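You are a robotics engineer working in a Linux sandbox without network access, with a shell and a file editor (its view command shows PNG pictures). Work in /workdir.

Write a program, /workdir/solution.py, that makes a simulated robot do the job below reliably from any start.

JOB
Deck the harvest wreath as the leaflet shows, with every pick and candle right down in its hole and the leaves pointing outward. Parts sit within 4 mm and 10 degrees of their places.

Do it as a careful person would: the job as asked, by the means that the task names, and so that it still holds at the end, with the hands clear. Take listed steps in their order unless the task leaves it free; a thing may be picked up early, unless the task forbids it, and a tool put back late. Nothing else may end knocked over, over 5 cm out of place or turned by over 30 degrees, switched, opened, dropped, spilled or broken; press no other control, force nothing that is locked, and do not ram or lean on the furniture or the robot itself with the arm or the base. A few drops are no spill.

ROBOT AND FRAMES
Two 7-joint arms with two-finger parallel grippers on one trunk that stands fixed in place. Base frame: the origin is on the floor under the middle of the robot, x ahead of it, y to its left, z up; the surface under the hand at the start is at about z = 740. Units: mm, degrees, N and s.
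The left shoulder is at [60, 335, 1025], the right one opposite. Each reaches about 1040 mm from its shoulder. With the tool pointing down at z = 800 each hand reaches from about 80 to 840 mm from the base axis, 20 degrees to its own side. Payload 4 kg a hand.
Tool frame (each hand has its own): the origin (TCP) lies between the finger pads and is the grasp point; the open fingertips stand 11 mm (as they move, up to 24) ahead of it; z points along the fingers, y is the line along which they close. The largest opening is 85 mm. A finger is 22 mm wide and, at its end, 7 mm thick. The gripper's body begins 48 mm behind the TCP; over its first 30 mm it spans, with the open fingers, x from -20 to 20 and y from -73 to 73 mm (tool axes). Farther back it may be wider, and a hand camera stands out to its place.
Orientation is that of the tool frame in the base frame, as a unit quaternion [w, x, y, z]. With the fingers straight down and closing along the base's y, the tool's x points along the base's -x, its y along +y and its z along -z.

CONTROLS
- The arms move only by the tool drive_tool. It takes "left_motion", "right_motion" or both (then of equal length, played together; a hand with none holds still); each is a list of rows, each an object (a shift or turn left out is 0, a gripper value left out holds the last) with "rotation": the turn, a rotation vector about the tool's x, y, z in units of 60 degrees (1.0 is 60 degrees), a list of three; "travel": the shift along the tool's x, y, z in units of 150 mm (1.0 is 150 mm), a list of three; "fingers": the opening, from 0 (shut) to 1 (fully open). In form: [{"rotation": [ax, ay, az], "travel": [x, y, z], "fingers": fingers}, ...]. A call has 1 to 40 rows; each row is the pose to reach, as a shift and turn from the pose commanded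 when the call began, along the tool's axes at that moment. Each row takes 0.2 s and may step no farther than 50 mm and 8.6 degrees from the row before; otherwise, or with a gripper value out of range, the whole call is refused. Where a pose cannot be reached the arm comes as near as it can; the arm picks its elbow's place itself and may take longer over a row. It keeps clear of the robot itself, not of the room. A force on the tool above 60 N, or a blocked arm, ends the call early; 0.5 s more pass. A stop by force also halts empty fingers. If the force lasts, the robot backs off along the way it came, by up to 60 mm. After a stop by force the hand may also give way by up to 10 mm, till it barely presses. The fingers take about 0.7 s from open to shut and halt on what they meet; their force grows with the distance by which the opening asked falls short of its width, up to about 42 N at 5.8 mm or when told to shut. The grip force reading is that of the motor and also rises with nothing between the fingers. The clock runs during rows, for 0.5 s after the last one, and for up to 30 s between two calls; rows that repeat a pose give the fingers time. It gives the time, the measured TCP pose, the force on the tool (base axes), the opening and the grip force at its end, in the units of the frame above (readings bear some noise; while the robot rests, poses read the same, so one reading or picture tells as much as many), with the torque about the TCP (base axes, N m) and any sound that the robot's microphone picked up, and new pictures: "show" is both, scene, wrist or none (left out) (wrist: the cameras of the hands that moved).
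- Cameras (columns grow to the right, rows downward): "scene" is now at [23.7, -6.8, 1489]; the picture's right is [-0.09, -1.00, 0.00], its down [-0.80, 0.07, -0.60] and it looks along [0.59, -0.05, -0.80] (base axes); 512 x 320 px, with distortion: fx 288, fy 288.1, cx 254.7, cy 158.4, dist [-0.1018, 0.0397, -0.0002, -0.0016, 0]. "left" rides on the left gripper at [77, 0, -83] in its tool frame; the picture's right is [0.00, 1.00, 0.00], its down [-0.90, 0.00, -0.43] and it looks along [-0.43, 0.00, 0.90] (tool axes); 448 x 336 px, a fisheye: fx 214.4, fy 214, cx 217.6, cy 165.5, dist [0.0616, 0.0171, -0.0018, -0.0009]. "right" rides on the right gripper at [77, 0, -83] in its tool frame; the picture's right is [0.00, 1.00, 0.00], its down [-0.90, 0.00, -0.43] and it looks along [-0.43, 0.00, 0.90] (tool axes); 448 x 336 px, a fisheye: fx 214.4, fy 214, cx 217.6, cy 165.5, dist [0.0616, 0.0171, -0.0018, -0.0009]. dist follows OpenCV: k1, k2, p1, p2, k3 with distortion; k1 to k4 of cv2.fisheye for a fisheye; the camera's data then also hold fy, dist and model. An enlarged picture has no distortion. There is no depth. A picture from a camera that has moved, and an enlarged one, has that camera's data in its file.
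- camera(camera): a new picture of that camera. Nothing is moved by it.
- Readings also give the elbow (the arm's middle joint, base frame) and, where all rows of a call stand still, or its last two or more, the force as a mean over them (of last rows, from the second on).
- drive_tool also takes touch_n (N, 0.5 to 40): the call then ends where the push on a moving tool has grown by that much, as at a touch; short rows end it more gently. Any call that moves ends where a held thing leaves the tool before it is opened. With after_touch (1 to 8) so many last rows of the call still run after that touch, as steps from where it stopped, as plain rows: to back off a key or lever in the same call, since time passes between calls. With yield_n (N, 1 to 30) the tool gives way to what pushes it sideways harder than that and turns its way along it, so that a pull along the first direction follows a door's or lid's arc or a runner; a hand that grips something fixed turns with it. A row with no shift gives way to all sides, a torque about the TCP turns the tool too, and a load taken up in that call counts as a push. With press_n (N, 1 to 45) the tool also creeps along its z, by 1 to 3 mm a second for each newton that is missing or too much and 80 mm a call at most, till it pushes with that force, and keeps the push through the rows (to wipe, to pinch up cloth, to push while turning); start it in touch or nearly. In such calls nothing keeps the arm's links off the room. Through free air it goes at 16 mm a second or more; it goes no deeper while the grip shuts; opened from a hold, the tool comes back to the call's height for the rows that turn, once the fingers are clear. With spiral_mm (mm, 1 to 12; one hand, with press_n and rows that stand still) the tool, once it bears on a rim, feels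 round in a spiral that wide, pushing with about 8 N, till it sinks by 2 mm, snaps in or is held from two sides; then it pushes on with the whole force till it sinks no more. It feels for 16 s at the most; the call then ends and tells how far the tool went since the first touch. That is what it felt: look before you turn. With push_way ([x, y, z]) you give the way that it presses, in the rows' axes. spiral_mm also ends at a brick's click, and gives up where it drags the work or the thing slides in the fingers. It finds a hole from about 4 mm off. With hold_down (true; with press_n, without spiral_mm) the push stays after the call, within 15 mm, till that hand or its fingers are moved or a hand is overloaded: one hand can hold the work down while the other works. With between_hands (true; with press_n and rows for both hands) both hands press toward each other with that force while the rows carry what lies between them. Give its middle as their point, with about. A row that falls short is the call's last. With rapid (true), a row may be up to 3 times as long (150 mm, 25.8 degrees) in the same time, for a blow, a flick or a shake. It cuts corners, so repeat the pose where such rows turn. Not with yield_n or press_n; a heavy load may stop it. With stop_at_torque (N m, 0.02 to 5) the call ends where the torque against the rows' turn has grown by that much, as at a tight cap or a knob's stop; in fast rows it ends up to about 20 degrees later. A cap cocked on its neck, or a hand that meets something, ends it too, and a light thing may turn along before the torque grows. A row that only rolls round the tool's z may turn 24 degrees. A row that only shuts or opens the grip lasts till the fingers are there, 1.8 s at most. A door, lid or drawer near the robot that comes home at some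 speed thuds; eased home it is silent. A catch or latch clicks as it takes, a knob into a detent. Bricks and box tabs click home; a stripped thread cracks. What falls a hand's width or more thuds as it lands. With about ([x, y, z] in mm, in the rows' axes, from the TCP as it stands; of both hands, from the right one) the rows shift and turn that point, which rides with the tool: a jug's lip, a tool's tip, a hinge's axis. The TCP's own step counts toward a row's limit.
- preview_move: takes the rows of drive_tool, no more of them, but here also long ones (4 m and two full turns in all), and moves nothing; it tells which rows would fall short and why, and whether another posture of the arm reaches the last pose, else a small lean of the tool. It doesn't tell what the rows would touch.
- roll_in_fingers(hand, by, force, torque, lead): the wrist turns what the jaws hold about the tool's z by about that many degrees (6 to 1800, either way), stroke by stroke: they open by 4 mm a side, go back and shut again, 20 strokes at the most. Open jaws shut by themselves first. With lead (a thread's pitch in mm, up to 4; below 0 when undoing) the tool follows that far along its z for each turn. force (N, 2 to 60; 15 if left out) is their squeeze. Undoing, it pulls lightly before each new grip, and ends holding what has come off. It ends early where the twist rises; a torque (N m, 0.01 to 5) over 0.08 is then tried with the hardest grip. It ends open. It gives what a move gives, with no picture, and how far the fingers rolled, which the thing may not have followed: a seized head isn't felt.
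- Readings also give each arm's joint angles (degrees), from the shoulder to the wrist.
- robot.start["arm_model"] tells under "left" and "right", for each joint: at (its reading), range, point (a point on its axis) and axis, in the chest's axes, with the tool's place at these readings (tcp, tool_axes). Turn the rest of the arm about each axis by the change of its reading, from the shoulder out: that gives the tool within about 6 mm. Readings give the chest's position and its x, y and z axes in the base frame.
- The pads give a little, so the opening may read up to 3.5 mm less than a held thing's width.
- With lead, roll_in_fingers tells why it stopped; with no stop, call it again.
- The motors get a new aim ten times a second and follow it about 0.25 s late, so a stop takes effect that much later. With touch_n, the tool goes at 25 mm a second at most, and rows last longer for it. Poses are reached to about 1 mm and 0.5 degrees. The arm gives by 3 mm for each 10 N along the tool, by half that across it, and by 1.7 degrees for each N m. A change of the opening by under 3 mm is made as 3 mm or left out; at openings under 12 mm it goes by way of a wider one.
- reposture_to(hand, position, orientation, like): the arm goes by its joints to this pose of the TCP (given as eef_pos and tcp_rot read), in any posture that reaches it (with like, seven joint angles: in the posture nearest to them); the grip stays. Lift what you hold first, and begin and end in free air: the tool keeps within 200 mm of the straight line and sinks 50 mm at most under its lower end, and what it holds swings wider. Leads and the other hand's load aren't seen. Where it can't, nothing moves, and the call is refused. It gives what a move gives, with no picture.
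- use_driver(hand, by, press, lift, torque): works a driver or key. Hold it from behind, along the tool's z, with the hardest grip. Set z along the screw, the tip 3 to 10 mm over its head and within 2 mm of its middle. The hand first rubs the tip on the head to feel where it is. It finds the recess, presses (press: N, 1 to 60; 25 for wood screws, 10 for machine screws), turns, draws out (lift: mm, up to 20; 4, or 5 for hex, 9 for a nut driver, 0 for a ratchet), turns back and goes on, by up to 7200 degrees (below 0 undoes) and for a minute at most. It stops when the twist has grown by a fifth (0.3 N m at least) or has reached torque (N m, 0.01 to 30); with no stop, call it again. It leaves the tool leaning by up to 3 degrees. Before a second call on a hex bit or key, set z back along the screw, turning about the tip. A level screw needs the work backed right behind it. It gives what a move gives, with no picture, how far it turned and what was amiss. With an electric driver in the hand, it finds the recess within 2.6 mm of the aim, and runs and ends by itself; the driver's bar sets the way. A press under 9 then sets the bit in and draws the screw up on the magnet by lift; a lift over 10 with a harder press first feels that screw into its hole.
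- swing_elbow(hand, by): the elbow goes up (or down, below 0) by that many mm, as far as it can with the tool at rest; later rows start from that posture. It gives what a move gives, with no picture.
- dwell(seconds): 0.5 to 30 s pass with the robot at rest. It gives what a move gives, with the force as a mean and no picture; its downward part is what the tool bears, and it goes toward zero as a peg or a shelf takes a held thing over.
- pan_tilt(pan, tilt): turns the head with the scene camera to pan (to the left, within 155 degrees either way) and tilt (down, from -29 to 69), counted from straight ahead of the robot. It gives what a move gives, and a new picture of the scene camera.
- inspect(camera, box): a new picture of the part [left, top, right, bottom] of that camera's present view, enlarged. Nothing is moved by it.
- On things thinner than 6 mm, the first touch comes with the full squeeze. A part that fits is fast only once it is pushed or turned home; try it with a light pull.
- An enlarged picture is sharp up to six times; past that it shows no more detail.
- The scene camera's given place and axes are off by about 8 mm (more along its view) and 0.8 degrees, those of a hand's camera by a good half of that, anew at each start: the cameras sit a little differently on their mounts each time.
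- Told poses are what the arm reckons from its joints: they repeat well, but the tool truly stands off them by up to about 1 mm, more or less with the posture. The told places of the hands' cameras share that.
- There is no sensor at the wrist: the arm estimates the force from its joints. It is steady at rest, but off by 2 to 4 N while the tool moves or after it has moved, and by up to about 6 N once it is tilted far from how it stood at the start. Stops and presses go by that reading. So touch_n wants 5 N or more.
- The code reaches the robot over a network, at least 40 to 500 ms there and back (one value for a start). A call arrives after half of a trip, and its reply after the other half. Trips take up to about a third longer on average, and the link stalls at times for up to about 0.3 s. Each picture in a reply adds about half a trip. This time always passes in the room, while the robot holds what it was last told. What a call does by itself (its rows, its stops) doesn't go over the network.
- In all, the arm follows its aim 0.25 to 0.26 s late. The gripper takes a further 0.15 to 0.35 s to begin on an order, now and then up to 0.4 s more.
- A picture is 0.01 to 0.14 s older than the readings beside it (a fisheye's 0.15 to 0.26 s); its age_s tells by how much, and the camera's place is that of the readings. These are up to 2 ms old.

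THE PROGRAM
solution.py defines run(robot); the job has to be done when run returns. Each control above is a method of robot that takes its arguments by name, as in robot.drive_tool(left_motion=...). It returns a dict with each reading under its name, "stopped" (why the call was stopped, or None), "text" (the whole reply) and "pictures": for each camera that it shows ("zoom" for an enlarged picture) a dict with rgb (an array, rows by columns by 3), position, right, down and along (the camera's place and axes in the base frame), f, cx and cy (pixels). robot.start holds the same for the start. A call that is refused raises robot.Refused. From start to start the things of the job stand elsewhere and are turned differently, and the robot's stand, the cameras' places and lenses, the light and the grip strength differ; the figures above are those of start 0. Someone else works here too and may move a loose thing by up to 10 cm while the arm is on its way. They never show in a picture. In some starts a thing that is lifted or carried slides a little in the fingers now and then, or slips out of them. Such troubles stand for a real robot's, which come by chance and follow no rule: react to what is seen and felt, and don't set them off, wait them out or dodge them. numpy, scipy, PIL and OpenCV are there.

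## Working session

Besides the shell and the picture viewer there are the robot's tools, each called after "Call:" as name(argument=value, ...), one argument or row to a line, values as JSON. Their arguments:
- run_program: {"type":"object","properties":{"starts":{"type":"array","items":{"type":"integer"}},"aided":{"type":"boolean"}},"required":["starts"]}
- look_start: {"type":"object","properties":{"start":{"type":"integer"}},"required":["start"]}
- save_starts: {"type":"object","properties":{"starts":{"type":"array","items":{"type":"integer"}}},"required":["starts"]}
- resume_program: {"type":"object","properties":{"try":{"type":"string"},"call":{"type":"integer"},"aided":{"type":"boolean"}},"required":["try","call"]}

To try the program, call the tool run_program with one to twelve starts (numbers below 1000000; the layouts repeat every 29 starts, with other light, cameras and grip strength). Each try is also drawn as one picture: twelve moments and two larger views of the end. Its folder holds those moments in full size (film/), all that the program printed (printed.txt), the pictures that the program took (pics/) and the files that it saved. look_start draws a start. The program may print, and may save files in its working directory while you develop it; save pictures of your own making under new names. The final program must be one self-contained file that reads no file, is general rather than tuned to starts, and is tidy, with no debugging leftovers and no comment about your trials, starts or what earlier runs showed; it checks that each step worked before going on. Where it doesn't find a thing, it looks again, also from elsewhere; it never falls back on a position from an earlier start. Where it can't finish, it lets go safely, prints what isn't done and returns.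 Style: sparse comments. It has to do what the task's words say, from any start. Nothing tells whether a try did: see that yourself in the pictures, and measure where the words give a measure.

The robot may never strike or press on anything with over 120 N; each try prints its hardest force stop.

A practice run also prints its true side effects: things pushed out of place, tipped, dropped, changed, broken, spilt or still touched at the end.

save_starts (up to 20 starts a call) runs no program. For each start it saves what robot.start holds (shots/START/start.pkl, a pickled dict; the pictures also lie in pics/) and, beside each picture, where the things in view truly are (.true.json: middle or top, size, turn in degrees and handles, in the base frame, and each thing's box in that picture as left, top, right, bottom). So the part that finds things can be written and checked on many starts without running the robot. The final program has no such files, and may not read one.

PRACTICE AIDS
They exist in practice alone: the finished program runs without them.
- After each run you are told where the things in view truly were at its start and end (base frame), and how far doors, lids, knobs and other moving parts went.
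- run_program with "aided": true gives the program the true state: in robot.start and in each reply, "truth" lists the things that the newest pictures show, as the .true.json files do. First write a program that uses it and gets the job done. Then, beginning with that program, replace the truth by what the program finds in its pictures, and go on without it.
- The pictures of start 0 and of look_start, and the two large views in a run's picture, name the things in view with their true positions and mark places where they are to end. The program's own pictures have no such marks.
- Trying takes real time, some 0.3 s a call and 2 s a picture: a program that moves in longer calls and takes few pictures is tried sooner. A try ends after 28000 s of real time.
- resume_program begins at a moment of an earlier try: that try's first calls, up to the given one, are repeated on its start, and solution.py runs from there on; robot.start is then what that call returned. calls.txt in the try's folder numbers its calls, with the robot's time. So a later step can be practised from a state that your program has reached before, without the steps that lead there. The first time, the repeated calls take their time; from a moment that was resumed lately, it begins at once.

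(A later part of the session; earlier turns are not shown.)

Call:
run_program(
  starts=[1014,1028,90,136,171,217,1006,1033,1034,1035,1036,1037],
  aided=true,
)

```text
start 1014: the program ran to its end; ended at 1468 s after 803 calls; force stops 0; side effects: none; picture: runs/039_start1014/film.png
truly, at the start (base frame, mm): vine wreath ring middle [605.0, -15.0, 762.0], turned -90.0 degrees; beeswax candle middle [645.0, 260.0, 792.0], turned -90.0 degrees; red leaf pick middle [471.0, 269.0, 758.0], turned -148.0 degrees; orange pumpkin pick middle [425.0, 181.0, 759.0], turned -112.0 degrees; pine cone pick middle [640.0, 175.0, 783.0], turned -90.0 degrees; beeswax candle middle [710.0, 260.0, 792.0], turned -90.0 degrees; yellow leaf pick middle [570.0, 278.0, 779.0], turned 0.0 degrees; white pumpkin pick middle [566.0, 193.0, 777.0], turned -87.0 degrees; pine cone pick middle [757.0, 184.0, 761.0], turned 81.0 degrees; beeswax candle middle [645.0, -290.0, 792.0], turned -90.0 degrees; red leaf pick middle [548.0, -386.0, 745.0], turned -57.0 degrees; orange pumpkin pick middle [441.0, -225.0, 766.0], turned 23.0 degrees; pine cone pick middle [640.0, -205.0, 783.0], turned -90.0 degrees; beeswax candle middle [710.0, -290.0, 792.0], turned -90.0 degrees; yellow leaf pick middle [570.0, -308.0, 779.0], turned -180.0 degrees; white pumpkin pick middle [570.0, -205.0, 777.0], turned -90.0 degrees
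truly, at the end (base frame, mm): vine wreath ring middle [605.0, -15.0, 762.0], turned -90.0 degrees; beeswax candle middle [678.0, 57.0, 797.0], turned -113.0 degrees; red leaf pick middle [494.0, 31.0, 785.0], turned 67.0 degrees; orange pumpkin pick middle [707.0, -14.0, 783.0], turned 106.0 degrees; pine cone pick middle [566.0, 80.0, 789.0], turned -11.0 degrees; beeswax candle middle [533.0, 57.0, 797.0], turned -121.0 degrees; yellow leaf pick middle [652.0, 95.0, 785.0], turned -25.0 degrees; white pumpkin pick middle [605.0, 87.0, 783.0], turned 3.0 degrees; pine cone pick middle [700.0, 25.0, 789.0], turned -81.0 degrees; beeswax candle middle [678.0, -87.0, 797.0], turned -106.0 degrees; red leaf pick middle [716.0, -61.0, 785.0], turned -113.0 degrees; orange pumpkin pick middle [503.0, -15.0, 783.0], turned -57.0 degrees; pine cone pick middle [644.0, -109.0, 789.0], turned -104.0 degrees; beeswax candle middle [533.0, -86.0, 797.0], turned -100.0 degrees; yellow leaf pick middle [560.0, -126.0, 785.0], turned 158.0 degrees; white pumpkin pick middle [606.0, -117.0, 783.0], turned -75.0 degrees
The wreath is decked.

start 1028: the program ran to its end; ended at 1090 s after 567 calls; force stops 0; side effects: none; picture: runs/039_start1028/film.png
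truly, at the start (base frame, mm): vine wreath ring middle [617.0, -128.0, 762.0], turned -90.0 degrees; beeswax candle middle [656.0, 147.0, 792.0], turned -90.0 degrees; red leaf pick middle [436.0, 121.0, 745.0], turned 162.0 degrees; orange pumpkin pick middle [455.0, 38.0, 766.0], turned 3.0 degrees; pine cone pick middle [651.0, 62.0, 783.0], turned -90.0 degrees; beeswax candle middle [721.0, 147.0, 792.0], turned -90.0 degrees; yellow leaf pick middle [593.0, 139.0, 760.0], turned -14.0 degrees; white pumpkin pick middle [581.0, 62.0, 777.0], turned -90.0 degrees; pine cone pick middle [721.0, 62.0, 783.0], turned -90.0 degrees; beeswax candle middle [658.0, -403.0, 792.0], turned -90.0 degrees; red leaf pick middle [513.0, -421.0, 779.0], turned -180.0 degrees; orange pumpkin pick middle [453.0, -377.0, 766.0], turned -69.0 degrees; pine cone pick middle [652.0, -318.0, 783.0], turned -90.0 degrees; beeswax candle middle [723.0, -403.0, 792.0], turned -90.0 degrees; yellow leaf pick middle [572.0, -474.0, 749.0], turned -35.0 degrees; white pumpkin pick middle [573.0, -338.0, 777.0], turned 90.0 degrees
truly, at the end (base frame, mm): vine wreath ring middle [617.0, -128.0, 762.0], turned -90.0 degrees; beeswax candle middle [689.0, -56.0, 797.0], turned -50.0 degrees; red leaf pick middle [727.0, -174.0, 785.0], turned -113.0 degrees; orange pumpkin pick middle [514.0, -129.0, 783.0], turned -1.0 degrees; pine cone pick middle [711.0, -89.0, 789.0], turned -91.0 degrees; beeswax candle middle [544.0, -57.0, 797.0], turned 160.0 degrees; yellow leaf pick middle [571.0, -239.0, 785.0], turned 158.0 degrees; white pumpkin pick middle [616.0, -26.0, 783.0], turned 12.0 degrees; pine cone pick middle [577.0, -34.0, 789.0], turned 163.0 degrees; beeswax candle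 middle [690.0, -200.0, 797.0], turned -63.0 degrees; red leaf pick middle [504.0, -84.0, 784.0], turned 72.0 degrees; orange pumpkin pick middle [719.0, -127.0, 783.0], turned -29.0 degrees; pine cone pick middle [522.0, -168.0, 789.0], turned -163.0 degrees; beeswax candle middle [545.0, -200.0, 797.0], turned -53.0 degrees; yellow leaf pick middle [662.0, -16.0, 784.0], turned -20.0 degrees; white pumpkin pick middle [618.0, -230.0, 783.0], turned 85.0 degrees
The wreath is decked.

start 90: the program ran to its end; ended at 1265 s after 624 calls; force stops 0; side effects: none; picture: runs/039_start90/film.png
truly, at the start (base frame, mm): vine wreath ring middle [605.0, -15.0, 762.0], turned -90.0 degrees; beeswax candle middle [645.0, 260.0, 792.0], turned -90.0 degrees; red leaf pick middle [495.0, 244.0, 777.0], turned -116.0 degrees; orange pumpkin pick middle [474.0, 158.0, 775.0], turned 20.0 degrees; pine cone pick middle [640.0, 175.0, 783.0], turned -90.0 degrees; beeswax candle middle [710.0, 260.0, 792.0], turned -90.0 degrees; yellow leaf pick middle [570.0, 278.0, 779.0], turned 0.0 degrees; white pumpkin pick middle [570.0, 175.0, 777.0], turned -90.0 degrees; pine cone pick middle [710.0, 175.0, 783.0], turned -90.0 degrees; beeswax candle middle [645.0, -290.0, 792.0], turned -90.0 degrees; red leaf pick middle [489.0, -302.0, 763.0], turned 3.0 degrees; orange pumpkin pick middle [420.0, -225.0, 766.0], turned 161.0 degrees; pine cone pick middle [640.0, -205.0, 783.0], turned -90.0 degrees; beeswax candle middle [710.0, -290.0, 792.0], turned -90.0 degrees; yellow leaf pick middle [573.0, -382.0, 745.0], turned -80.0 degrees; white pumpkin pick middle [556.0, -185.0, 776.0], turned 65.0 degrees
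truly, at the end (base frame, mm): vine wreath ring middle [605.0, -15.0, 762.0], turned -90.0 degrees; beeswax candle middle [678.0, 57.0, 797.0], turned 75.0 degrees; red leaf pick middle [494.0, 32.0, 785.0], turned 67.0 degrees; orange pumpkin pick middle [503.0, -15.0, 783.0], turned 15.0 degrees; pine cone pick middle [700.0, 24.0, 789.0], turned -71.0 degrees; beeswax candle middle [533.0, 57.0, 797.0], turned -121.0 degrees; yellow leaf pick middle [651.0, 97.0, 784.0], turned -22.0 degrees; white pumpkin pick middle [605.0, 87.0, 783.0], turned -136.0 degrees; pine cone pick middle [566.0, 80.0, 789.0], turned -25.0 degrees; beeswax candle middle [533.0, -87.0, 797.0], turned -28.0 degrees; red leaf pick middle [717.0, -60.0, 784.0], turned -109.0 degrees; orange pumpkin pick middle [707.0, -14.0, 783.0], turned -163.0 degrees; pine cone pick middle [511.0, -54.0, 789.0], turned -43.0 degrees; beeswax candle middle [677.0, -87.0, 797.0], turned -66.0 degrees; yellow leaf pick middle [560.0, -127.0, 784.0], turned 160.0 degrees; white pumpkin pick middle [605.0, -117.0, 783.0], turned 24.0 degrees
Trying again, as the red leaf has moved.
Trying again, as the red leaf has moved.
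The wreath is decked.

start 136: the program ran to its end; ended at 2219 s after 1073 calls; force stops 0; side effects: none; picture: runs/039_start136/film.png
truly, at the start (base frame, mm): vine wreath ring middle [702.0, -24.0, 762.0], turned -89.0 degrees; beeswax candle middle [738.0, 252.0, 792.0], turned -89.0 degrees; red leaf pick middle [569.0, 233.0, 754.0], turned 173.0 degrees; orange pumpkin pick middle [561.0, 133.0, 762.0], turned -66.0 degrees; pine cone pick middle [735.0, 167.0, 783.0], turned -89.0 degrees; beeswax candle middle [803.0, 253.0, 792.0], turned -89.0 degrees; yellow leaf pick middle [663.0, 268.0, 779.0], turned 1.0 degrees; white pumpkin pick middle [665.0, 166.0, 777.0], turned -89.0 degrees; pine cone pick middle [804.0, 168.0, 783.0], turned -89.0 degrees; beeswax candle middle [747.0, -298.0, 792.0], turned -89.0 degrees; red leaf pick middle [585.0, -359.0, 749.0], turned -86.0 degrees; orange pumpkin pick middle [541.0, -276.0, 766.0], turned 168.0 degrees; pine cone pick middle [740.0, -213.0, 783.0], turned -89.0 degrees; beeswax candle middle [812.0, -297.0, 792.0], turned -89.0 degrees; yellow leaf pick middle [672.0, -317.0, 779.0], turned -179.0 degrees; white pumpkin pick middle [676.0, -188.0, 775.0], turned -98.0 degrees
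truly, at the end (base frame, mm): vine wreath ring middle [702.0, -24.0, 762.0], turned -89.0 degrees; beeswax candle middle [738.0, 252.0, 792.0], turned -89.0 degrees; red leaf pick middle [491.0, -18.0, 745.0], turned -29.0 degrees; orange pumpkin pick middle [805.0, -22.0, 783.0], turned 3.0 degrees; pine cone pick middle [796.0, 16.0, 789.0], turned -111.0 degrees; beeswax candle middle [803.0, 253.0, 792.0], turned -89.0 degrees; yellow leaf pick middle [747.0, 88.0, 785.0], turned -22.0 degrees; white pumpkin pick middle [700.0, 78.0, 783.0], turned 147.0 degrees; pine cone pick middle [662.0, 70.0, 789.0], turned -113.0 degrees; beeswax candle middle [747.0, -298.0, 792.0], turned -89.0 degrees; red leaf pick middle [814.0, -69.0, 785.0], turned -112.0 degrees; orange pumpkin pick middle [600.0, -26.0, 783.0], turned -164.0 degrees; pine cone pick middle [743.0, -118.0, 789.0], turned -96.0 degrees; beeswax candle middle [812.0, -297.0, 792.0], turned -89.0 degrees; yellow leaf pick middle [658.0, -135.0, 785.0], turned 156.0 degrees; white pumpkin pick middle [704.0, -126.0, 783.0], turned 4.0 degrees
Trying again, as the ring was not found again.
Trying again, as the ring was not found again.
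Not in place: candle, candle, red leaf, candle, candle.
dev time limit

start 171: the program ran to its end; ended at 1148 s after 644 calls; force stops 0; side effects: none; picture: runs/039_start171/film.png
truly, at the start (base frame, mm): vine wreath ring middle [605.0, -15.0, 762.0], turned -90.0 degrees; beeswax candle middle [645.0, 260.0, 792.0], turned -90.0 degrees; red leaf pick middle [489.0, 211.0, 763.0], turned -141.0 degrees; orange pumpkin pick middle [435.0, 121.0, 766.0], turned 161.0 degrees; pine cone pick middle [640.0, 175.0, 783.0], turned -90.0 degrees; beeswax candle middle [710.0, 260.0, 792.0], turned -90.0 degrees; yellow leaf pick middle [570.0, 278.0, 779.0], turned 0.0 degrees; white pumpkin pick middle [558.0, 204.0, 775.0], turned 11.0 degrees; pine cone pick middle [710.0, 175.0, 783.0], turned -90.0 degrees; beeswax candle middle [645.0, -290.0, 792.0], turned -90.0 degrees; red leaf pick middle [416.0, -364.0, 745.0], turned -168.0 degrees; orange pumpkin pick middle [446.0, -239.0, 766.0], turned -59.0 degrees; pine cone pick middle [640.0, -205.0, 783.0], turned -90.0 degrees; beeswax candle middle [710.0, -290.0, 792.0], turned -90.0 degrees; yellow leaf pick middle [552.0, -386.0, 745.0], turned -64.0 degrees; white pumpkin pick middle [568.0, -232.0, 775.0], turned -40.0 degrees
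truly, at the end (base frame, mm): vine wreath ring middle [605.0, -15.0, 762.0], turned -90.0 degrees; beeswax candle middle [677.0, 58.0, 797.0], turned 5.0 degrees; red leaf pick middle [494.0, 31.0, 785.0], turned 67.0 degrees; orange pumpkin pick middle [503.0, -15.0, 783.0], turned -106.0 degrees; pine cone pick middle [566.0, 80.0, 789.0], turned 21.0 degrees; beeswax candle middle [533.0, 57.0, 797.0], turned -99.0 degrees; yellow leaf pick middle [652.0, 97.0, 784.0], turned -24.0 degrees; white pumpkin pick middle [605.0, 88.0, 783.0], turned 100.0 degrees; pine cone pick middle [699.0, 24.0, 789.0], turned -132.0 degrees; beeswax candle middle [678.0, -87.0, 797.0], turned -89.0 degrees; red leaf pick middle [716.0, -60.0, 785.0], turned -112.0 degrees; orange pumpkin pick middle [707.0, -14.0, 783.0], turned 1.0 degrees; pine cone pick middle [511.0, -54.0, 789.0], turned -38.0 degrees; beeswax candle middle [533.0, -87.0, 797.0], turned -27.0 degrees; yellow leaf pick middle [559.0, -126.0, 785.0], turned 158.0 degrees; white pumpkin pick middle [606.0, -117.0, 783.0], turned -87.0 degrees
The wreath is decked.

start 217: the program ran to its end; ended at 920 s after 534 calls; force stops 0; side effects: none; picture: runs/039_start217/film.png
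truly, at the start (base frame, mm): vine wreath ring middle [620.0, -19.0, 762.0], turned -90.0 degrees; beeswax candle middle [661.0, 256.0, 792.0], turned -90.0 degrees; red leaf pick middle [426.0, 253.0, 745.0], turned -80.0 degrees; orange pumpkin pick middle [435.0, 152.0, 766.0], turned 168.0 degrees; pine cone pick middle [656.0, 171.0, 783.0], turned -90.0 degrees; beeswax candle middle [726.0, 256.0, 792.0], turned -90.0 degrees; yellow leaf pick middle [586.0, 274.0, 779.0], turned 0.0 degrees; white pumpkin pick middle [582.0, 126.0, 765.0], turned -171.0 degrees; pine cone pick middle [726.0, 171.0, 783.0], turned -90.0 degrees; beeswax candle middle [659.0, -294.0, 792.0], turned -90.0 degrees; red leaf pick middle [432.0, -331.0, 745.0], turned 162.0 degrees; orange pumpkin pick middle [432.0, -235.0, 766.0], turned 90.0 degrees; pine cone pick middle [654.0, -209.0, 783.0], turned -90.0 degrees; beeswax candle middle [724.0, -294.0, 792.0], turned -90.0 degrees; yellow leaf pick middle [572.0, -404.0, 745.0], turned -161.0 degrees; white pumpkin pick middle [572.0, -252.0, 775.0], turned 178.0 degrees
truly, at the end (base frame, mm): vine wreath ring middle [620.0, -19.0, 762.0], turned -90.0 degrees; beeswax candle middle [692.0, 53.0, 797.0], turned -105.0 degrees; red leaf pick middle [510.0, 26.0, 785.0], turned 72.0 degrees; orange pumpkin pick middle [518.0, -19.0, 783.0], turned 150.0 degrees; pine cone pick middle [581.0, 76.0, 789.0], turned 38.0 degrees; beeswax candle middle [549.0, 53.0, 797.0], turned -132.0 degrees; yellow leaf pick middle [666.0, 92.0, 785.0], turned -22.0 degrees; white pumpkin pick middle [620.0, 83.0, 783.0], turned -76.0 degrees; pine cone pick middle [715.0, 20.0, 789.0], turned -106.0 degrees; beeswax candle middle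 [548.0, -90.0, 797.0], turned -9.0 degrees; red leaf pick middle [732.0, -64.0, 784.0], turned -110.0 degrees; orange pumpkin pick middle [722.0, -18.0, 783.0], turned 135.0 degrees; pine cone pick middle [659.0, -114.0, 789.0], turned -116.0 degrees; beeswax candle middle [692.0, -91.0, 797.0], turned -78.0 degrees; yellow leaf pick middle [574.0, -129.0, 785.0], turned 157.0 degrees; white pumpkin pick middle [620.0, -121.0, 783.0], turned -45.0 degrees
The wreath is decked.

start 1006: the program ran to its end; ended at 1104 s after 539 calls; force stops 0; side effects: none; picture: runs/039_start1006/film.png
truly, at the start (base frame, mm): vine wreath ring middle [702.0, -24.0, 762.0], turned -89.0 degrees; beeswax candle middle [738.0, 252.0, 792.0], turned -89.0 degrees; red leaf pick middle [569.0, 233.0, 754.0], turned 173.0 degrees; orange pumpkin pick middle [561.0, 133.0, 762.0], turned -66.0 degrees; pine cone pick middle [735.0, 167.0, 783.0], turned -89.0 degrees; beeswax candle middle [803.0, 253.0, 792.0], turned -89.0 degrees; yellow leaf pick middle [663.0, 268.0, 779.0], turned 1.0 degrees; white pumpkin pick middle [665.0, 166.0, 777.0], turned -89.0 degrees; pine cone pick middle [804.0, 168.0, 783.0], turned -89.0 degrees; beeswax candle middle [747.0, -298.0, 792.0], turned -89.0 degrees; red leaf pick middle [585.0, -359.0, 749.0], turned -86.0 degrees; orange pumpkin pick middle [541.0, -276.0, 766.0], turned 168.0 degrees; pine cone pick middle [740.0, -213.0, 783.0], turned -89.0 degrees; beeswax candle middle [812.0, -297.0, 792.0], turned -89.0 degrees; yellow leaf pick middle [672.0, -317.0, 779.0], turned -179.0 degrees; white pumpkin pick middle [676.0, -188.0, 775.0], turned -98.0 degrees
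truly, at the end (base frame, mm): vine wreath ring middle [702.0, -24.0, 762.0], turned -89.0 degrees; beeswax candle middle [629.0, 47.0, 797.0], turned -145.0 degrees; red leaf pick middle [590.0, 21.0, 785.0], turned 69.0 degrees; orange pumpkin pick middle [805.0, -22.0, 783.0], turned -30.0 degrees; pine cone pick middle [663.0, 70.0, 789.0], turned -54.0 degrees; beeswax candle middle [774.0, 50.0, 797.0], turned -101.0 degrees; yellow leaf pick middle [747.0, 89.0, 784.0], turned -21.0 degrees; white pumpkin pick middle [700.0, 78.0, 783.0], turned -12.0 degrees; pine cone pick middle [796.0, 17.0, 789.0], turned -100.0 degrees; beeswax candle middle [631.0, -97.0, 797.0], turned 29.0 degrees; red leaf pick middle [815.0, -68.0, 785.0], turned -111.0 degrees; orange pumpkin pick middle [600.0, -26.0, 783.0], turned 103.0 degrees; pine cone pick middle [743.0, -117.0, 789.0], turned -108.0 degrees; beeswax candle middle [776.0, -94.0, 797.0], turned -80.0 degrees; yellow leaf pick middle [658.0, -136.0, 785.0], turned 156.0 degrees; white pumpkin pick middle [705.0, -126.0, 783.0], turned -173.0 degrees
The wreath is decked.

start 1033: the program ran to its end; ended at 1050 s after 597 calls; force stops 0; side effects: none; picture: runs/039_start1033/film.png
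truly, at the start (base frame, mm): vine wreath ring middle [663.0, 69.0, 762.0], turned -91.0 degrees; beeswax candle middle [708.0, 344.0, 792.0], turned -91.0 degrees; red leaf pick middle [514.0, 350.0, 749.0], turned -43.0 degrees; orange pumpkin pick middle [567.0, 303.0, 764.0], turned 6.0 degrees; pine cone pick middle [701.0, 259.0, 783.0], turned -91.0 degrees; beeswax candle middle [773.0, 343.0, 792.0], turned -91.0 degrees; yellow leaf pick middle [633.0, 363.0, 779.0], turned -1.0 degrees; white pumpkin pick middle [631.0, 260.0, 777.0], turned -91.0 degrees; pine cone pick middle [771.0, 258.0, 783.0], turned -91.0 degrees; beeswax candle middle [698.0, -206.0, 792.0], turned -91.0 degrees; red leaf pick middle [471.0, -290.0, 745.0], turned 102.0 degrees; orange pumpkin pick middle [484.0, -120.0, 766.0], turned -1.0 degrees; pine cone pick middle [695.0, -121.0, 783.0], turned -91.0 degrees; beeswax candle middle [763.0, -207.0, 792.0], turned -91.0 degrees; yellow leaf pick middle [623.0, -223.0, 779.0], turned 179.0 degrees; white pumpkin pick middle [602.0, -93.0, 775.0], turned 2.0 degrees
truly, at the end (base frame, mm): vine wreath ring middle [663.0, 69.0, 762.0], turned -91.0 degrees; beeswax candle middle [737.0, 140.0, 797.0], turned -121.0 degrees; red leaf pick middle [553.0, 117.0, 785.0], turned 68.0 degrees; orange pumpkin pick middle [765.0, 68.0, 783.0], turned -138.0 degrees; pine cone pick middle [626.0, 164.0, 789.0], turned 23.0 degrees; beeswax candle middle [592.0, 142.0, 797.0], turned -176.0 degrees; yellow leaf pick middle [711.0, 178.0, 785.0], turned -24.0 degrees; white pumpkin pick middle [664.0, 172.0, 783.0], turned -143.0 degrees; pine cone pick middle [758.0, 107.0, 789.0], turned 127.0 degrees; beeswax candle middle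 [734.0, -4.0, 797.0], turned -93.0 degrees; red leaf pick middle [773.0, 22.0, 785.0], turned -112.0 degrees; orange pumpkin pick middle [561.0, 71.0, 783.0], turned 76.0 degrees; pine cone pick middle [701.0, -26.0, 789.0], turned -87.0 degrees; beeswax candle middle [590.0, -1.0, 797.0], turned -28.0 degrees; yellow leaf pick middle [615.0, -41.0, 785.0], turned 155.0 degrees; white pumpkin pick middle [662.0, -33.0, 783.0], turned -91.0 degrees
Trying again, as the pine cone slipped.
The wreath is decked.

start 1034: the program ran to its end; ended at 1025 s after 588 calls; force stops 0; side effects: none; picture: runs/039_start1034/film.png
truly, at the start (base frame, mm): vine wreath ring middle [705.0, -65.0, 762.0], turned -90.0 degrees; beeswax candle middle [745.0, 210.0, 792.0], turned -90.0 degrees; red leaf pick middle [481.0, 216.0, 745.0], turned 126.0 degrees; orange pumpkin pick middle [538.0, 119.0, 766.0], turned -109.0 degrees; pine cone pick middle [740.0, 125.0, 783.0], turned -90.0 degrees; beeswax candle middle [810.0, 210.0, 792.0], turned -90.0 degrees; yellow leaf pick middle [670.0, 228.0, 779.0], turned 0.0 degrees; white pumpkin pick middle [667.0, 146.0, 776.0], turned -119.0 degrees; pine cone pick middle [810.0, 125.0, 783.0], turned -90.0 degrees; beeswax candle middle [745.0, -340.0, 792.0], turned -90.0 degrees; red leaf pick middle [587.0, -367.0, 763.0], turned -23.0 degrees; orange pumpkin pick middle [604.0, -284.0, 775.0], turned 58.0 degrees; pine cone pick middle [740.0, -255.0, 783.0], turned -90.0 degrees; beeswax candle middle [810.0, -340.0, 792.0], turned -90.0 degrees; yellow leaf pick middle [692.0, -393.0, 754.0], turned -80.0 degrees; white pumpkin pick middle [670.0, -255.0, 777.0], turned -90.0 degrees
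truly, at the end (base frame, mm): vine wreath ring middle [705.0, -65.0, 762.0], turned -90.0 degrees; beeswax candle middle [777.0, 7.0, 797.0], turned -101.0 degrees; red leaf pick middle [816.0, -111.0, 784.0], turned -114.0 degrees; orange pumpkin pick middle [603.0, -65.0, 783.0], turned -16.0 degrees; pine cone pick middle [800.0, -26.0, 789.0], turned -85.0 degrees; beeswax candle middle [633.0, 7.0, 797.0], turned -58.0 degrees; yellow leaf pick middle [751.0, 46.0, 785.0], turned -22.0 degrees; white pumpkin pick middle [705.0, 37.0, 783.0], turned -128.0 degrees; pine cone pick middle [666.0, 29.0, 789.0], turned -87.0 degrees; beeswax candle middle [777.0, -137.0, 797.0], turned -58.0 degrees; red leaf pick middle [594.0, -19.0, 785.0], turned 67.0 degrees; orange pumpkin pick middle [807.0, -64.0, 783.0], turned 36.0 degrees; pine cone pick middle [611.0, -104.0, 789.0], turned 158.0 degrees; beeswax candle middle [633.0, -136.0, 797.0], turned 1.0 degrees; yellow leaf pick middle [659.0, -177.0, 784.0], turned 158.0 degrees; white pumpkin pick middle [706.0, -167.0, 783.0], turned -141.0 degrees
The wreath is decked.

start 1035: the program ran to its end; ended at 1172 s after 611 calls; force stops 0; side effects: none; picture: runs/039_start1035/film.png
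truly, at the start (base frame, mm): vine wreath ring middle [702.0, -24.0, 762.0], turned -89.0 degrees; beeswax candle middle [738.0, 252.0, 792.0], turned -89.0 degrees; red leaf pick middle [569.0, 233.0, 754.0], turned 173.0 degrees; orange pumpkin pick middle [561.0, 133.0, 762.0], turned -66.0 degrees; pine cone pick middle [735.0, 167.0, 783.0], turned -89.0 degrees; beeswax candle middle [803.0, 253.0, 792.0], turned -89.0 degrees; yellow leaf pick middle [663.0, 268.0, 779.0], turned 1.0 degrees; white pumpkin pick middle [665.0, 166.0, 777.0], turned -89.0 degrees; pine cone pick middle [804.0, 168.0, 783.0], turned -89.0 degrees; beeswax candle middle [747.0, -298.0, 792.0], turned -89.0 degrees; red leaf pick middle [585.0, -359.0, 749.0], turned -86.0 degrees; orange pumpkin pick middle [541.0, -276.0, 766.0], turned 168.0 degrees; pine cone pick middle [740.0, -213.0, 783.0], turned -89.0 degrees; beeswax candle middle [812.0, -297.0, 792.0], turned -89.0 degrees; yellow leaf pick middle [672.0, -317.0, 779.0], turned -179.0 degrees; white pumpkin pick middle [676.0, -188.0, 775.0], turned -98.0 degrees
truly, at the end (base frame, mm): vine wreath ring middle [702.0, -24.0, 762.0], turned -89.0 degrees; beeswax candle middle [629.0, 47.0, 797.0], turned -175.0 degrees; red leaf pick middle [591.0, 19.0, 785.0], turned 71.0 degrees; orange pumpkin pick middle [804.0, -22.0, 783.0], turned -116.0 degrees; pine cone pick middle [662.0, 70.0, 789.0], turned -29.0 degrees; beeswax candle middle [774.0, 49.0, 797.0], turned -91.0 degrees; yellow leaf pick middle [747.0, 88.0, 785.0], turned -21.0 degrees; white pumpkin pick middle [700.0, 78.0, 783.0], turned -173.0 degrees; pine cone pick middle [609.0, -65.0, 789.0], turned 180.0 degrees; beeswax candle middle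 [631.0, -97.0, 797.0], turned -20.0 degrees; red leaf pick middle [815.0, -68.0, 785.0], turned -110.0 degrees; orange pumpkin pick middle [600.0, -26.0, 783.0], turned -67.0 degrees; pine cone pick middle [796.0, 17.0, 789.0], turned -23.0 degrees; beeswax candle middle [775.0, -95.0, 797.0], turned -73.0 degrees; yellow leaf pick middle [658.0, -136.0, 784.0], turned 158.0 degrees; white pumpkin pick middle [705.0, -126.0, 783.0], turned 176.0 degrees
Trying again, as the orange pumpkin slipped.
Trying again, as the orange pumpkin slipped.
The wreath is decked.

start 1036: the program ran to its end; ended at 891 s after 513 calls; force stops 0; side effects: none; picture: runs/039_start1036/film.png
truly, at the start (base frame, mm): vine wreath ring middle [705.0, -15.0, 762.0], turned -90.0 degrees; beeswax candle middle [745.0, 260.0, 792.0], turned -90.0 degrees; red leaf pick middle [575.0, 246.0, 760.0], turned -65.0 degrees; orange pumpkin pick middle [524.0, 168.0, 766.0], turned 136.0 degrees; pine cone pick middle [740.0, 175.0, 783.0], turned -90.0 degrees; beeswax candle middle [810.0, 260.0, 792.0], turned -90.0 degrees; yellow leaf pick middle [661.0, 281.0, 763.0], turned 124.0 degrees; white pumpkin pick middle [670.0, 175.0, 777.0], turned -90.0 degrees; pine cone pick middle [810.0, 175.0, 783.0], turned -90.0 degrees; beeswax candle middle [745.0, -290.0, 792.0], turned -90.0 degrees; red leaf pick middle [635.0, -298.0, 763.0], turned -42.0 degrees; orange pumpkin pick middle [550.0, -225.0, 766.0], turned 163.0 degrees; pine cone pick middle [740.0, -205.0, 783.0], turned -90.0 degrees; beeswax candle middle [810.0, -290.0, 792.0], turned -90.0 degrees; yellow leaf pick middle [653.0, -385.0, 745.0], turned 64.0 degrees; white pumpkin pick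 middle [670.0, -205.0, 777.0], turned -90.0 degrees
truly, at the end (base frame, mm): vine wreath ring middle [705.0, -15.0, 762.0], turned -90.0 degrees; beeswax candle middle [777.0, 57.0, 797.0], turned -80.0 degrees; red leaf pick middle [594.0, 32.0, 784.0], turned 65.0 degrees; orange pumpkin pick middle [603.0, -15.0, 783.0], turned -141.0 degrees; pine cone pick middle [666.0, 79.0, 789.0], turned -69.0 degrees; beeswax candle middle [633.0, 57.0, 797.0], turned -82.0 degrees; yellow leaf pick middle [658.0, -126.0, 784.0], turned 155.0 degrees; white pumpkin pick middle [704.0, 87.0, 783.0], turned 141.0 degrees; pine cone pick middle [799.0, 24.0, 789.0], turned -139.0 degrees; beeswax candle middle [633.0, -86.0, 797.0], turned -11.0 degrees; red leaf pick middle [817.0, -61.0, 784.0], turned -113.0 degrees; orange pumpkin pick middle [807.0, -14.0, 783.0], turned -119.0 degrees; pine cone pick middle [611.0, -54.0, 789.0], turned -21.0 degrees; beeswax candle middle [777.0, -87.0, 797.0], turned -84.0 degrees; yellow leaf pick middle [751.0, 96.0, 785.0], turned -22.0 degrees; white pumpkin pick middle [706.0, -117.0, 783.0], turned -78.0 degrees
The wreath is decked.

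start 1037: the program ran to its end; ended at 1163 s after 602 calls; force stops 0; side effects: none; picture: runs/039_start1037/film.png
truly, at the start (base frame, mm): vine wreath ring middle [605.0, -115.0, 762.0], turned -90.0 degrees; beeswax candle middle [645.0, 160.0, 792.0], turned -90.0 degrees; red leaf pick middle [457.0, 169.0, 749.0], turned -29.0 degrees; orange pumpkin pick middle [467.0, 59.0, 765.0], turned 167.0 degrees; pine cone pick middle [640.0, 75.0, 783.0], turned -90.0 degrees; beeswax candle middle [710.0, 160.0, 792.0], turned -90.0 degrees; yellow leaf pick middle [560.0, 144.0, 763.0], turned 73.0 degrees; white pumpkin pick middle [570.0, 75.0, 777.0], turned -90.0 degrees; pine cone pick middle [710.0, 75.0, 783.0], turned -90.0 degrees; beeswax candle middle [645.0, -390.0, 792.0], turned -90.0 degrees; red leaf pick middle [441.0, -422.0, 755.0], turned -144.0 degrees; orange pumpkin pick middle [416.0, -230.0, 766.0], turned -72.0 degrees; pine cone pick middle [640.0, -305.0, 783.0], turned -90.0 degrees; beeswax candle middle [710.0, -390.0, 792.0], turned -90.0 degrees; yellow leaf pick middle [552.0, -443.0, 750.0], turned -167.0 degrees; white pumpkin pick middle [570.0, -305.0, 777.0], turned -90.0 degrees
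truly, at the end (base frame, mm): vine wreath ring middle [605.0, -115.0, 762.0], turned -90.0 degrees; beeswax candle middle [677.0, -43.0, 797.0], turned -97.0 degrees; red leaf pick middle [493.0, -69.0, 784.0], turned 68.0 degrees; orange pumpkin pick middle [503.0, -115.0, 783.0], turned 168.0 degrees; pine cone pick middle [700.0, -76.0, 789.0], turned -116.0 degrees; beeswax candle middle [533.0, -42.0, 797.0], turned 23.0 degrees; yellow leaf pick middle [559.0, -227.0, 784.0], turned 158.0 degrees; white pumpkin pick middle [604.0, -12.0, 783.0], turned -179.0 degrees; pine cone pick middle [565.0, -20.0, 789.0], turned 160.0 degrees; beeswax candle middle [533.0, -186.0, 797.0], turned -9.0 degrees; red leaf pick middle [717.0, -160.0, 785.0], turned -111.0 degrees; orange pumpkin pick middle [707.0, -114.0, 783.0], turned 5.0 degrees; pine cone pick middle [645.0, -209.0, 789.0], turned -116.0 degrees; beeswax candle middle [678.0, -187.0, 797.0], turned -88.0 degrees; yellow leaf pick middle [652.0, -4.0, 785.0], turned -23.0 degrees; white pumpkin pick middle [606.0, -217.0, 783.0], turned -82.0 degrees
Trying again, as the yellow leaf slipped.
The wreath is decked.
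```

```bash
cd /workdir && cp final_v6.py solution.py; export OMP_NUM_THREADS=1; python sm.py 039; grep -h "calibrated" runs/039_*/dbg.txt | sed 's/  */ /g' | cut -c1-200; grep -v '^#' runs/039_start136/dbg.txt | sed 's/  */ /g' | cut -c1-150 | head -170
```

```text
90(L3) t1263 pick19 rest1 meas12 miss4 reseat0 trouble2 lost0 | OK  leaves 4/5 2/4 0/3 0/5 dz 1 ring [605.0, -15.0] | The wreath is decked.
136(L20) t2219 pick18 rest4 meas10 miss1 reseat0 trouble2 lost4 | ? | dev time limit
171(L26) t1147 pick17 rest1 meas4 miss0 reseat0 trouble0 lost0 | OK  leaves 0/3 0/2 0/4 -2/5 dz 1 ring [605.0, -15.0] | The wreath is decked.
217(L14) t918 pick16 rest0 meas5 miss1 reseat0 trouble0 lost0 | OK  leaves 2/5 0/2 4/0 0/3 dz 1 ring [620.0, -19.0] | The wreath is decked.
1006(L20) t1100 pick17 rest1 meas4 miss1 reseat0 trouble0 lost0 | OK  leaves 0/4 -2/4 0/4 0/5 dz 1 ring [702.0, -24.0] | The wreath is decked.
1014(L28) t1466 pick21 rest5 meas6 miss1 reseat0 trouble0 lost0 | OK  leaves 0/2 0/2 0/4 -2/3 dz 0 ring [605.0, -15.0] | The wreath is decked.
1028(L13) t1088 pick17 rest1 meas4 miss1 reseat0 trouble1 lost0 | OK  leaves 0/2 0/3 4/5 2/5 dz 1 ring [617.0, -128.0] | The wreath is decked.
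1033(L18) t1049 pick18 rest1 meas5 miss0 reseat0 trouble1 lost0 | OK  leaves 2/2 -2/4 2/2 0/0 dz 0 ring [663.0, 69.0] | The wreath is decked.
1034(L19) t1024 pick19 rest3 meas4 miss0 reseat0 trouble0 lost0 | OK  leaves -2/5 0/5 0/2 0/2 dz 1 ring [705.0, -65.0] | The wreath is decked.
1035(L20) t1169 pick19 rest2 meas3 miss0 reseat0 trouble2 lost0 | OK  leaves 2/4 0/5 2/2 0/3 dz 1 ring [702.0, -24.0] | The wreath is decked.
1036(L21) t889 pick16 rest0 meas3 miss0 reseat0 trouble0 lost0 | OK  leaves 0/5 -2/5 -2/5 0/2 dz 1 ring [705.0, -15.0] | The wreath is decked.
1037(L22) t1161 pick19 rest2 meas2 miss0 reseat0 trouble2 lost0 | OK  leaves 2/4 0/5 0/5 0/4 dz 1 ring [605.0, -115.0] | The wreath is decked.
 139 c 10 v16 f0 calibrated 0.65 [-2.01 0.2 5.59] [ 0.03 0.01 0. -0.02 -0. -0.01 0.01] [ 1.51 2.43 -1.56] [-0.08 0.07 -0.09 0. 0.02 0.11 0.02]
 122 c 10 v16 f0 calibrated 0.64 [-2.01 4.37 2.04] [-0.08 0.07 -0. -0.01 0.01 0.03 0.03] [ 1.09 2.19 -1.34] [ 0.18 0.22 -0.07 -0.09 0.22 0.2 0.02]
 127 c 10 v16 f0 calibrated 0.61 [0.86 4.85 3.59] [-0.09 -0.03 0. -0. 0. 0.02 0.02] [ 1.81 -3.21 -3.56] [ 0.18 -0.09 -0.15 0.12 0.25 0.1 0.01]
 124 c 10 v16 f0 calibrated 1.00 [ 3.4 1.07 -4.69] [ 0.13 0.03 -0.04 -0.05 0.04 0.01 0.01] [ 3.01 -6.84 -6.22] [-0.01 -0.06 -0.04 0.07 -0.05 -0.03 -0.02]
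 110 c 10 v16 f0 calibrated 1.35 [-1.66 1.98 -0.86] [ 0.07 0.02 0.01 0.02 -0. 0. -0.01] [ 2.55 -1.62 13.38] [-0.07 -0.02 -0.02 -0.02 -0.01 -0. 0. ]
 126 c 10 v16 f0 calibrated 0.47 [2.62 4.97 0.49] [ 0.04 0.05 -0.06 0.04 0.09 0.02 -0.01] [0.61 3.59 3.56] [ 0.03 0.02 0.04 -0.03 -0.04 0.03 -0.02]
 118 c 10 v16 f0 calibrated 1.14 [-2.92 -4.99 2.85] [ 0.01 -0.04 -0.05 -0.03 -0.01 -0.01 -0.02] [-1.65 0.88 0.45] [ 0.02 -0.15 -0.05 -0.03 0.1 0.03 -0.01]
 128 c 10 v16 f0 calibrated 0.82 [-0.4 -6.06 -8.56] [-0.04 -0.02 -0.02 -0.02 -0. -0.04 0. ] [-0.38 -0.21 -3.25] [ 0.08 -0.08 -0.04 -0. 0.01 -0.04 0.01]
 151 c 9 v20 f0 calibrated 0.62 [ 8.87 -1.73 1.48] [ 0.08 -0.01 0.04 0.02 0.05 -0.06 -0.01] [2.28 1.94 0.27] [-0.08 -0.05 -0.01 -0.02 0.02 -0. -0. ]
 121 c 10 v16 f0 calibrated 0.85 [ 4.15 -0.79 -2.23] [-0.02 -0.02 -0.04 0.04 0.02 -0.02 -0.01] [-2.23 0.69 11.08] [-0.08 -0.07 0.03 0.03 0. 0. -0.03]
 122 c 9 v16 f0 calibrated 1.20 [ 1.25 1.92 -1.34] [-0.01 0.08 -0.06 0.01 -0. 0. 0.02] [-0.85 -2.8 -3.5 ] [-0.01 0.07 0.02 0.02 0.01 0.03 0.02]
 230 c 12 v28 f0 calibrated 0.50 [ 2.16 -1.13 4.87] [-0. 0.02 0.02 -0.03 -0.04 -0. -0.01]
 151 c 9 v20 f0 calibrated 0.62 [ 8.87 -1.73 1.48] [ 0.08 -0.01 0.04 0.02 0.05 -0.06 -0.01] [2.28 1.94 0.27] [-0.08 -0.05 -0.01 -0.02 0.02 -0. -0. ]
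 225 c 14 v32 f0 add False cone [732.06 167.05 784.63] 7.70 0.64 347.11
 225 c 15 v32 f0 add False cone [ 673.88 -307.55 779.51] 14.65 0.22 -987.92
 225 c 15 v32 f0 add False cone [803.65 165.65 783.36] 7.13 0.65 432.84
 225 c 15 v32 f0 add False cone [661.09 255.12 783.65] 20.11 0.19 -953.58
 225 c 20 v32 f0 add False candle [714.01 92.69 789.58] 124.56 0.78 -858.30
 225 c 20 v32 f0 add False candle [737.34 257.85 789.39] 9.01 0.34 -976.36
 265 c 22 v38 f0 add False cone [733.14 165.42 786.86] 5.96 0.75 579.98
 333 c 24 v50 f0 add False candle [ 661.56 -307.68 779.04] 10.16 0.14 -1750.04
 349 c 25 v53 f0 add False cone [732.39 165.87 783.88] 9.83 0.67 467.18
 364 c 26 v56 f0 add False cone [733.03 165.44 787.6 ] 3.73 0.73 568.05
 446 c 28 v68 f0 add False cone [732.48 165.79 784.72] 3.60 0.62 306.47
 446 c 29 v68 f0 add False candle [737.86 250.48 788.31] 2.27 0.64 -69.29
 446 c 29 v68 f0 add False candle [778.05 45.21 778.95] 4.97 0.21 -1954.52
 446 c 29 v68 f0 add False candle [793.07 12.5 794.78] 24.23 0.22 -336.02
 461 c 29 v71 f0 add False cone [732.91 164.76 788.32] 5.16 0.73 542.33
 476 c 30 v74 f0 add False candle [ 664.26 -321.09 817.07] 176.18 0.58 463.47
 476 c 30 v74 f0 add False candle [779.85 -85.66 794.97] 13.81 0.14 -1750.86
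 493 c 31 v77 f0 add False candle [ 666.98 -323.15 808.2 ] 168.87 0.25 -128.32
 602 c 33 v95 f0 set up [702.28 -24.08 775.79] 0.90 13 [-0.19 -0.32 0.46] [-0.58 0.62 0.05]
 602 c 34 v95 f0 PICK white [664.63 165.64 783.19] 0.00 left 0.00 [9.34] direct
 626 c 34 v97 f1 rims [10 11 12 13 14 15] [9]
 626 c 34 v97 f1 ring lost
 630 c 34 v98 f1 ring at [702.28 -24.08 775.79] [ 0 1 9 11 12 13 14 15]
 645 c 36 v100 f3 PICK orange [563.45 130.75 766.75] 40.81 left 24.36 [0.2] direct
 684 c 37 v104 f4 measure [0.91 1. 0.89] [0.79 0.01 0.13] 0.67
 690 c 37 v105 f7 rims [ 5 6 7 8 11] []
 690 c 37 v105 f7 ring lost
 713 c 38 v109 f7 TROUBLE the ring was not found again
 755 c 39 v112 f7 add True orange [484.53 -25.57 757.95] 61.79 0.98 1275.96
 755 c 40 v112 f7 PICK orange [ 541. -276.87 771.61] 0.00 right 0.00 [20.85] direct
 796 c 40 v116 f8 measure [0.92 0.78 1. ] [ 0.06 0.08 -0.04] 0.51
 815 c 41 v119 f13 PICK white [ 675.77 -188.95 782.58] 13.06 right 13.06 [10.71] direct
 841 c 42 v123 f14 measure [0.93 0.52 0.96] [ 4.51 -6.06 -0.07] 13.62
 841 c 42 v123 f17 lay down
 897 c 43 v126 f17 add True white [483.46 91.02 758.13] 61.35 0.77 783.76
 897 c 44 v126 f17 PICK orange [484.53 -25.57 757.95] 61.79 right 21.80 [9.54] direct
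 963 c 45 v130 f18 measure [0.97 0.77 1. ] [-0.04 0.01 0.3 ] 0.84
 984 c 46 v133 f23 PICK white [483.46 91.02 758.13] 61.35 left 31.35 [6.95] direct
 1009 c 46 v134 f24 confirm white 0.65 [-0.16 0.42 0.33] 0.04
 1036 c 47 v137 f24 measure [0.68 0.88 0.78] [ 0.27 0.15 -0.33] 0.33
 1075 c 47 v143 f29 rims [ 1 2 3 5 6 7 9 10 11 13 14 15] []
 1075 c 48 v143 f29 PICK cone [804.32 167.21 789.47] 0.00 left 20.00 [5.49] direct
 1103 c 48 v145 f30 rims [11 13 14 15] [11]
 1103 c 48 v145 f30 ring lost
 1123 c 49 v149 f30 TROUBLE the ring was not found again
 1163 c 49 v152 f30 add False cone [502.99 -39.86 768.27] 14.72 0.23 -645.62
 1181 c 50 v155 f30 add True cone [506.29 -45.61 754.99] 93.43 0.63 824.16
 1236 c 52 v164 f30 add False cone [ 711.54 -182.15 832.77] 27.51 0.82 -6387.14
 1479 c 58 v200 f30 PICK cone [ 739.83 -214.06 789.34] 0.00 right 10.00 [8.81] direct
 1511 c 59 v204 f33 PICK cone [ 809.69 -212.76 789.79] 0.00 right 20.00 [5.36] direct
 1545 c 60 v208 f36 PICK cone [506.29 -45.61 754.99] 93.43 right 43.53 [6.] direct
 1588 c 61 v212 f37 measure [0.64 0.83 0.65] [-0.34 0.29 0.64] 2.17
 1604 c 61 v214 f41 own 0.48 0.03 0.05 [-0.04 0.01 0.03]
 1624 c 62 v217 f41 measure [0.78 0.64 0.7 ] [ 0.17 -0.09 -0.44] 0.22
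 1683 c 64 v226 f46 add True cone [734.32 166.16 789.73] 0.00 0.83 1074.40
 1683 c 65 v226 f46 PICK cone [734.32 166.16 789.73] 0.00 left 20.00 [8.35] direct
 1705 c 65 v228 f47 rims [ 1 2 15] []
 1705 c 65 v228 f47 ring lost
 1730 c 66 v232 f47 ring at [702.18 -24.1 775.79] [ 1 2 6 13 14 15]
 1760 c 69 v237 f49 PICK yellow [663.17 270.98 790.4 ] 3.22 left 17.45 [-0.02] direct
 1792 c 69 v240 f51 own 0.34 0.20 0.02 [0.11 0.03 0.16]
 1812 c 70 v243 f51 measure [0.72 0.87 0.76] [ 0.15 0.15 -1.44] 4.77
 1812 c 70 v243 f54 lay down
 1860 c 72 v246 f54 add True yellow [495.3 -7.45 748.84] 56.63 0.94 1380.50
 1860 c 75 v246 f54 PICK red [566.2 221.91 758.03] 56.20 right 32.37 [-2.09] REST
 1881 c 75 v247 f55 lay down
 1912 c 77 v250 f55 add True red [ 466.13 -150.91 749.09] 56.77 0.95 1452.11
 1912 c 78 v250 f55 PICK yellow [ 671.59 -320.7 790.22] 1.85 right 11.74 [10.31] direct
 1948 c 79 v254 f58 PICK red [ 595.08 -359.9 754.41] 47.30 right 29.61 [6.32] direct
 1990 c 80 v258 f61 PICK yellow [495.3 -7.45 748.84] 56.63 right 28.68 [17.94] direct
 2027 c 80 v261 f63 insert 13 17.63 [-0.32 0.31] [ 1.4 -1.3 1.6]
 2061 c 81 v264 f63 measure [0.88 0.78 0.99] [0.28 1.3 2.4 ] 3.73
 2085 c 83 v267 f68 PICK red [ 466.13 -150.91 749.09] 56.77 left 46.81 [19.17] direct
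 2129 c 83 v270 f70 own 0.44 0.15 0.07 [ 0.05 -0. 0.13]
 2147 c 84 v273 f70 measure [0.91 0.77 0.7 ] [-0.19 0.51 -0.92] 9.29
 2147 c 84 v273 f73 lay down
 2154 c 84 v273 f73 elbow left 222.42 [-19. 90. -97. 86. 57. 65. 49.]
 2190 c 86 v276 f73 add True red [495.29 -8.09 748.88] 56.74 0.97 1437.48
 2190 c 86 v276 f73 PICK red [495.29 -8.09 748.88] 56.74 left 46.77 [14.83] direct
 2219 c 87 v277 f73 END
```

```bash
cd /workdir && export OMP_NUM_THREADS=1; cat sf.py | head -40; grep sighting runs/039_start136/dbg.txt; python sf.py 039_start136 v:0 v:1 v:2 v:97 v:105 v:145 v:228 v:30 4 380
```

```text
# show fits / views of a run: sf.py run f:1-5,9 v:3,4 [cols] [size]
from ld import *
import sys
def unj(d):
    return View(cv2.imdecode(d['jpg'],1).astype(np.float32),d['f'],d['centre'],d['pose'],cv2.imdecode(d['open'],0))
def rng(t):
    o=[]
    for a in t.split(','):
        b=list(map(int,a.split('-'))); o+=range(b[0],b[-1]+1)
    return o
def runlog(r): return pickle.load(open(glob.glob(f'runs/{r}')[0]+'/log.pkl','rb'))
if __name__=='__main__':
    L=runlog(sys.argv[1]); ims=[];lab=[]; num=[int(a) for a in sys.argv[2:] if ':' not in a]; cols,size=(num+[6,250][len(num):])
    for a in sys.argv[2:]:
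        if ':' not in a: continue
        for i in rng(a[2:]):
            e=L['fits' if a[0]=='f' else 'log'][i]; v=unj(e['view']); k=size/max(v.rgb.shape[:2])
            im=bgr(v.rgb); 
            im=cv2.resize(im,None,fx=k,fy=k,interpolation=cv2.INTER_CUBIC if k>1 else cv2.INTER_AREA)
            cs,_=cv2.findContours(cv2.resize(v.open,im.shape[1::-1],interpolation=0),cv2.RETR_LIST,cv2.CHAIN_APPROX_NONE); cv2.drawContours(im,cs,-1,(0,0,255),1)
            if a[0]=='f': draw(im,v,Part(e['kind'],e['pose']),e['sunk'],scale=k)
            ims.append(im); lab.append(f"{a[0]}{i} {e['tag']}")
    montage(ims,'v/a.png',cols,labels=lab)
#   30 c  2 v3 f0 sighting left 13 False
#   59 c  2 v7 f0 sighting left 16 False
#   65 c  3 v8 f0 sighting left 15 False
#   71 c  3 v9 f0 sighting left 15 False
#   83 c  4 v11 f0 sighting left 16 False
#   94 c  5 v13 f0 sighting right 16 False
#  106 c  5 v14 f0 sighting right 16 False
#  117 c  6 v15 f0 sighting right 16 False
#  123 c  6 v16 f0 sighting right 16 False
#  129 c  7 v17 f0 sighting right 16 False
#  135 c  7 v18 f0 sighting right 16 False
#  141 c  8 v19 f0 sighting right 16 False
#  151 c  8 v20 f0 sighting right 16 0.62
```

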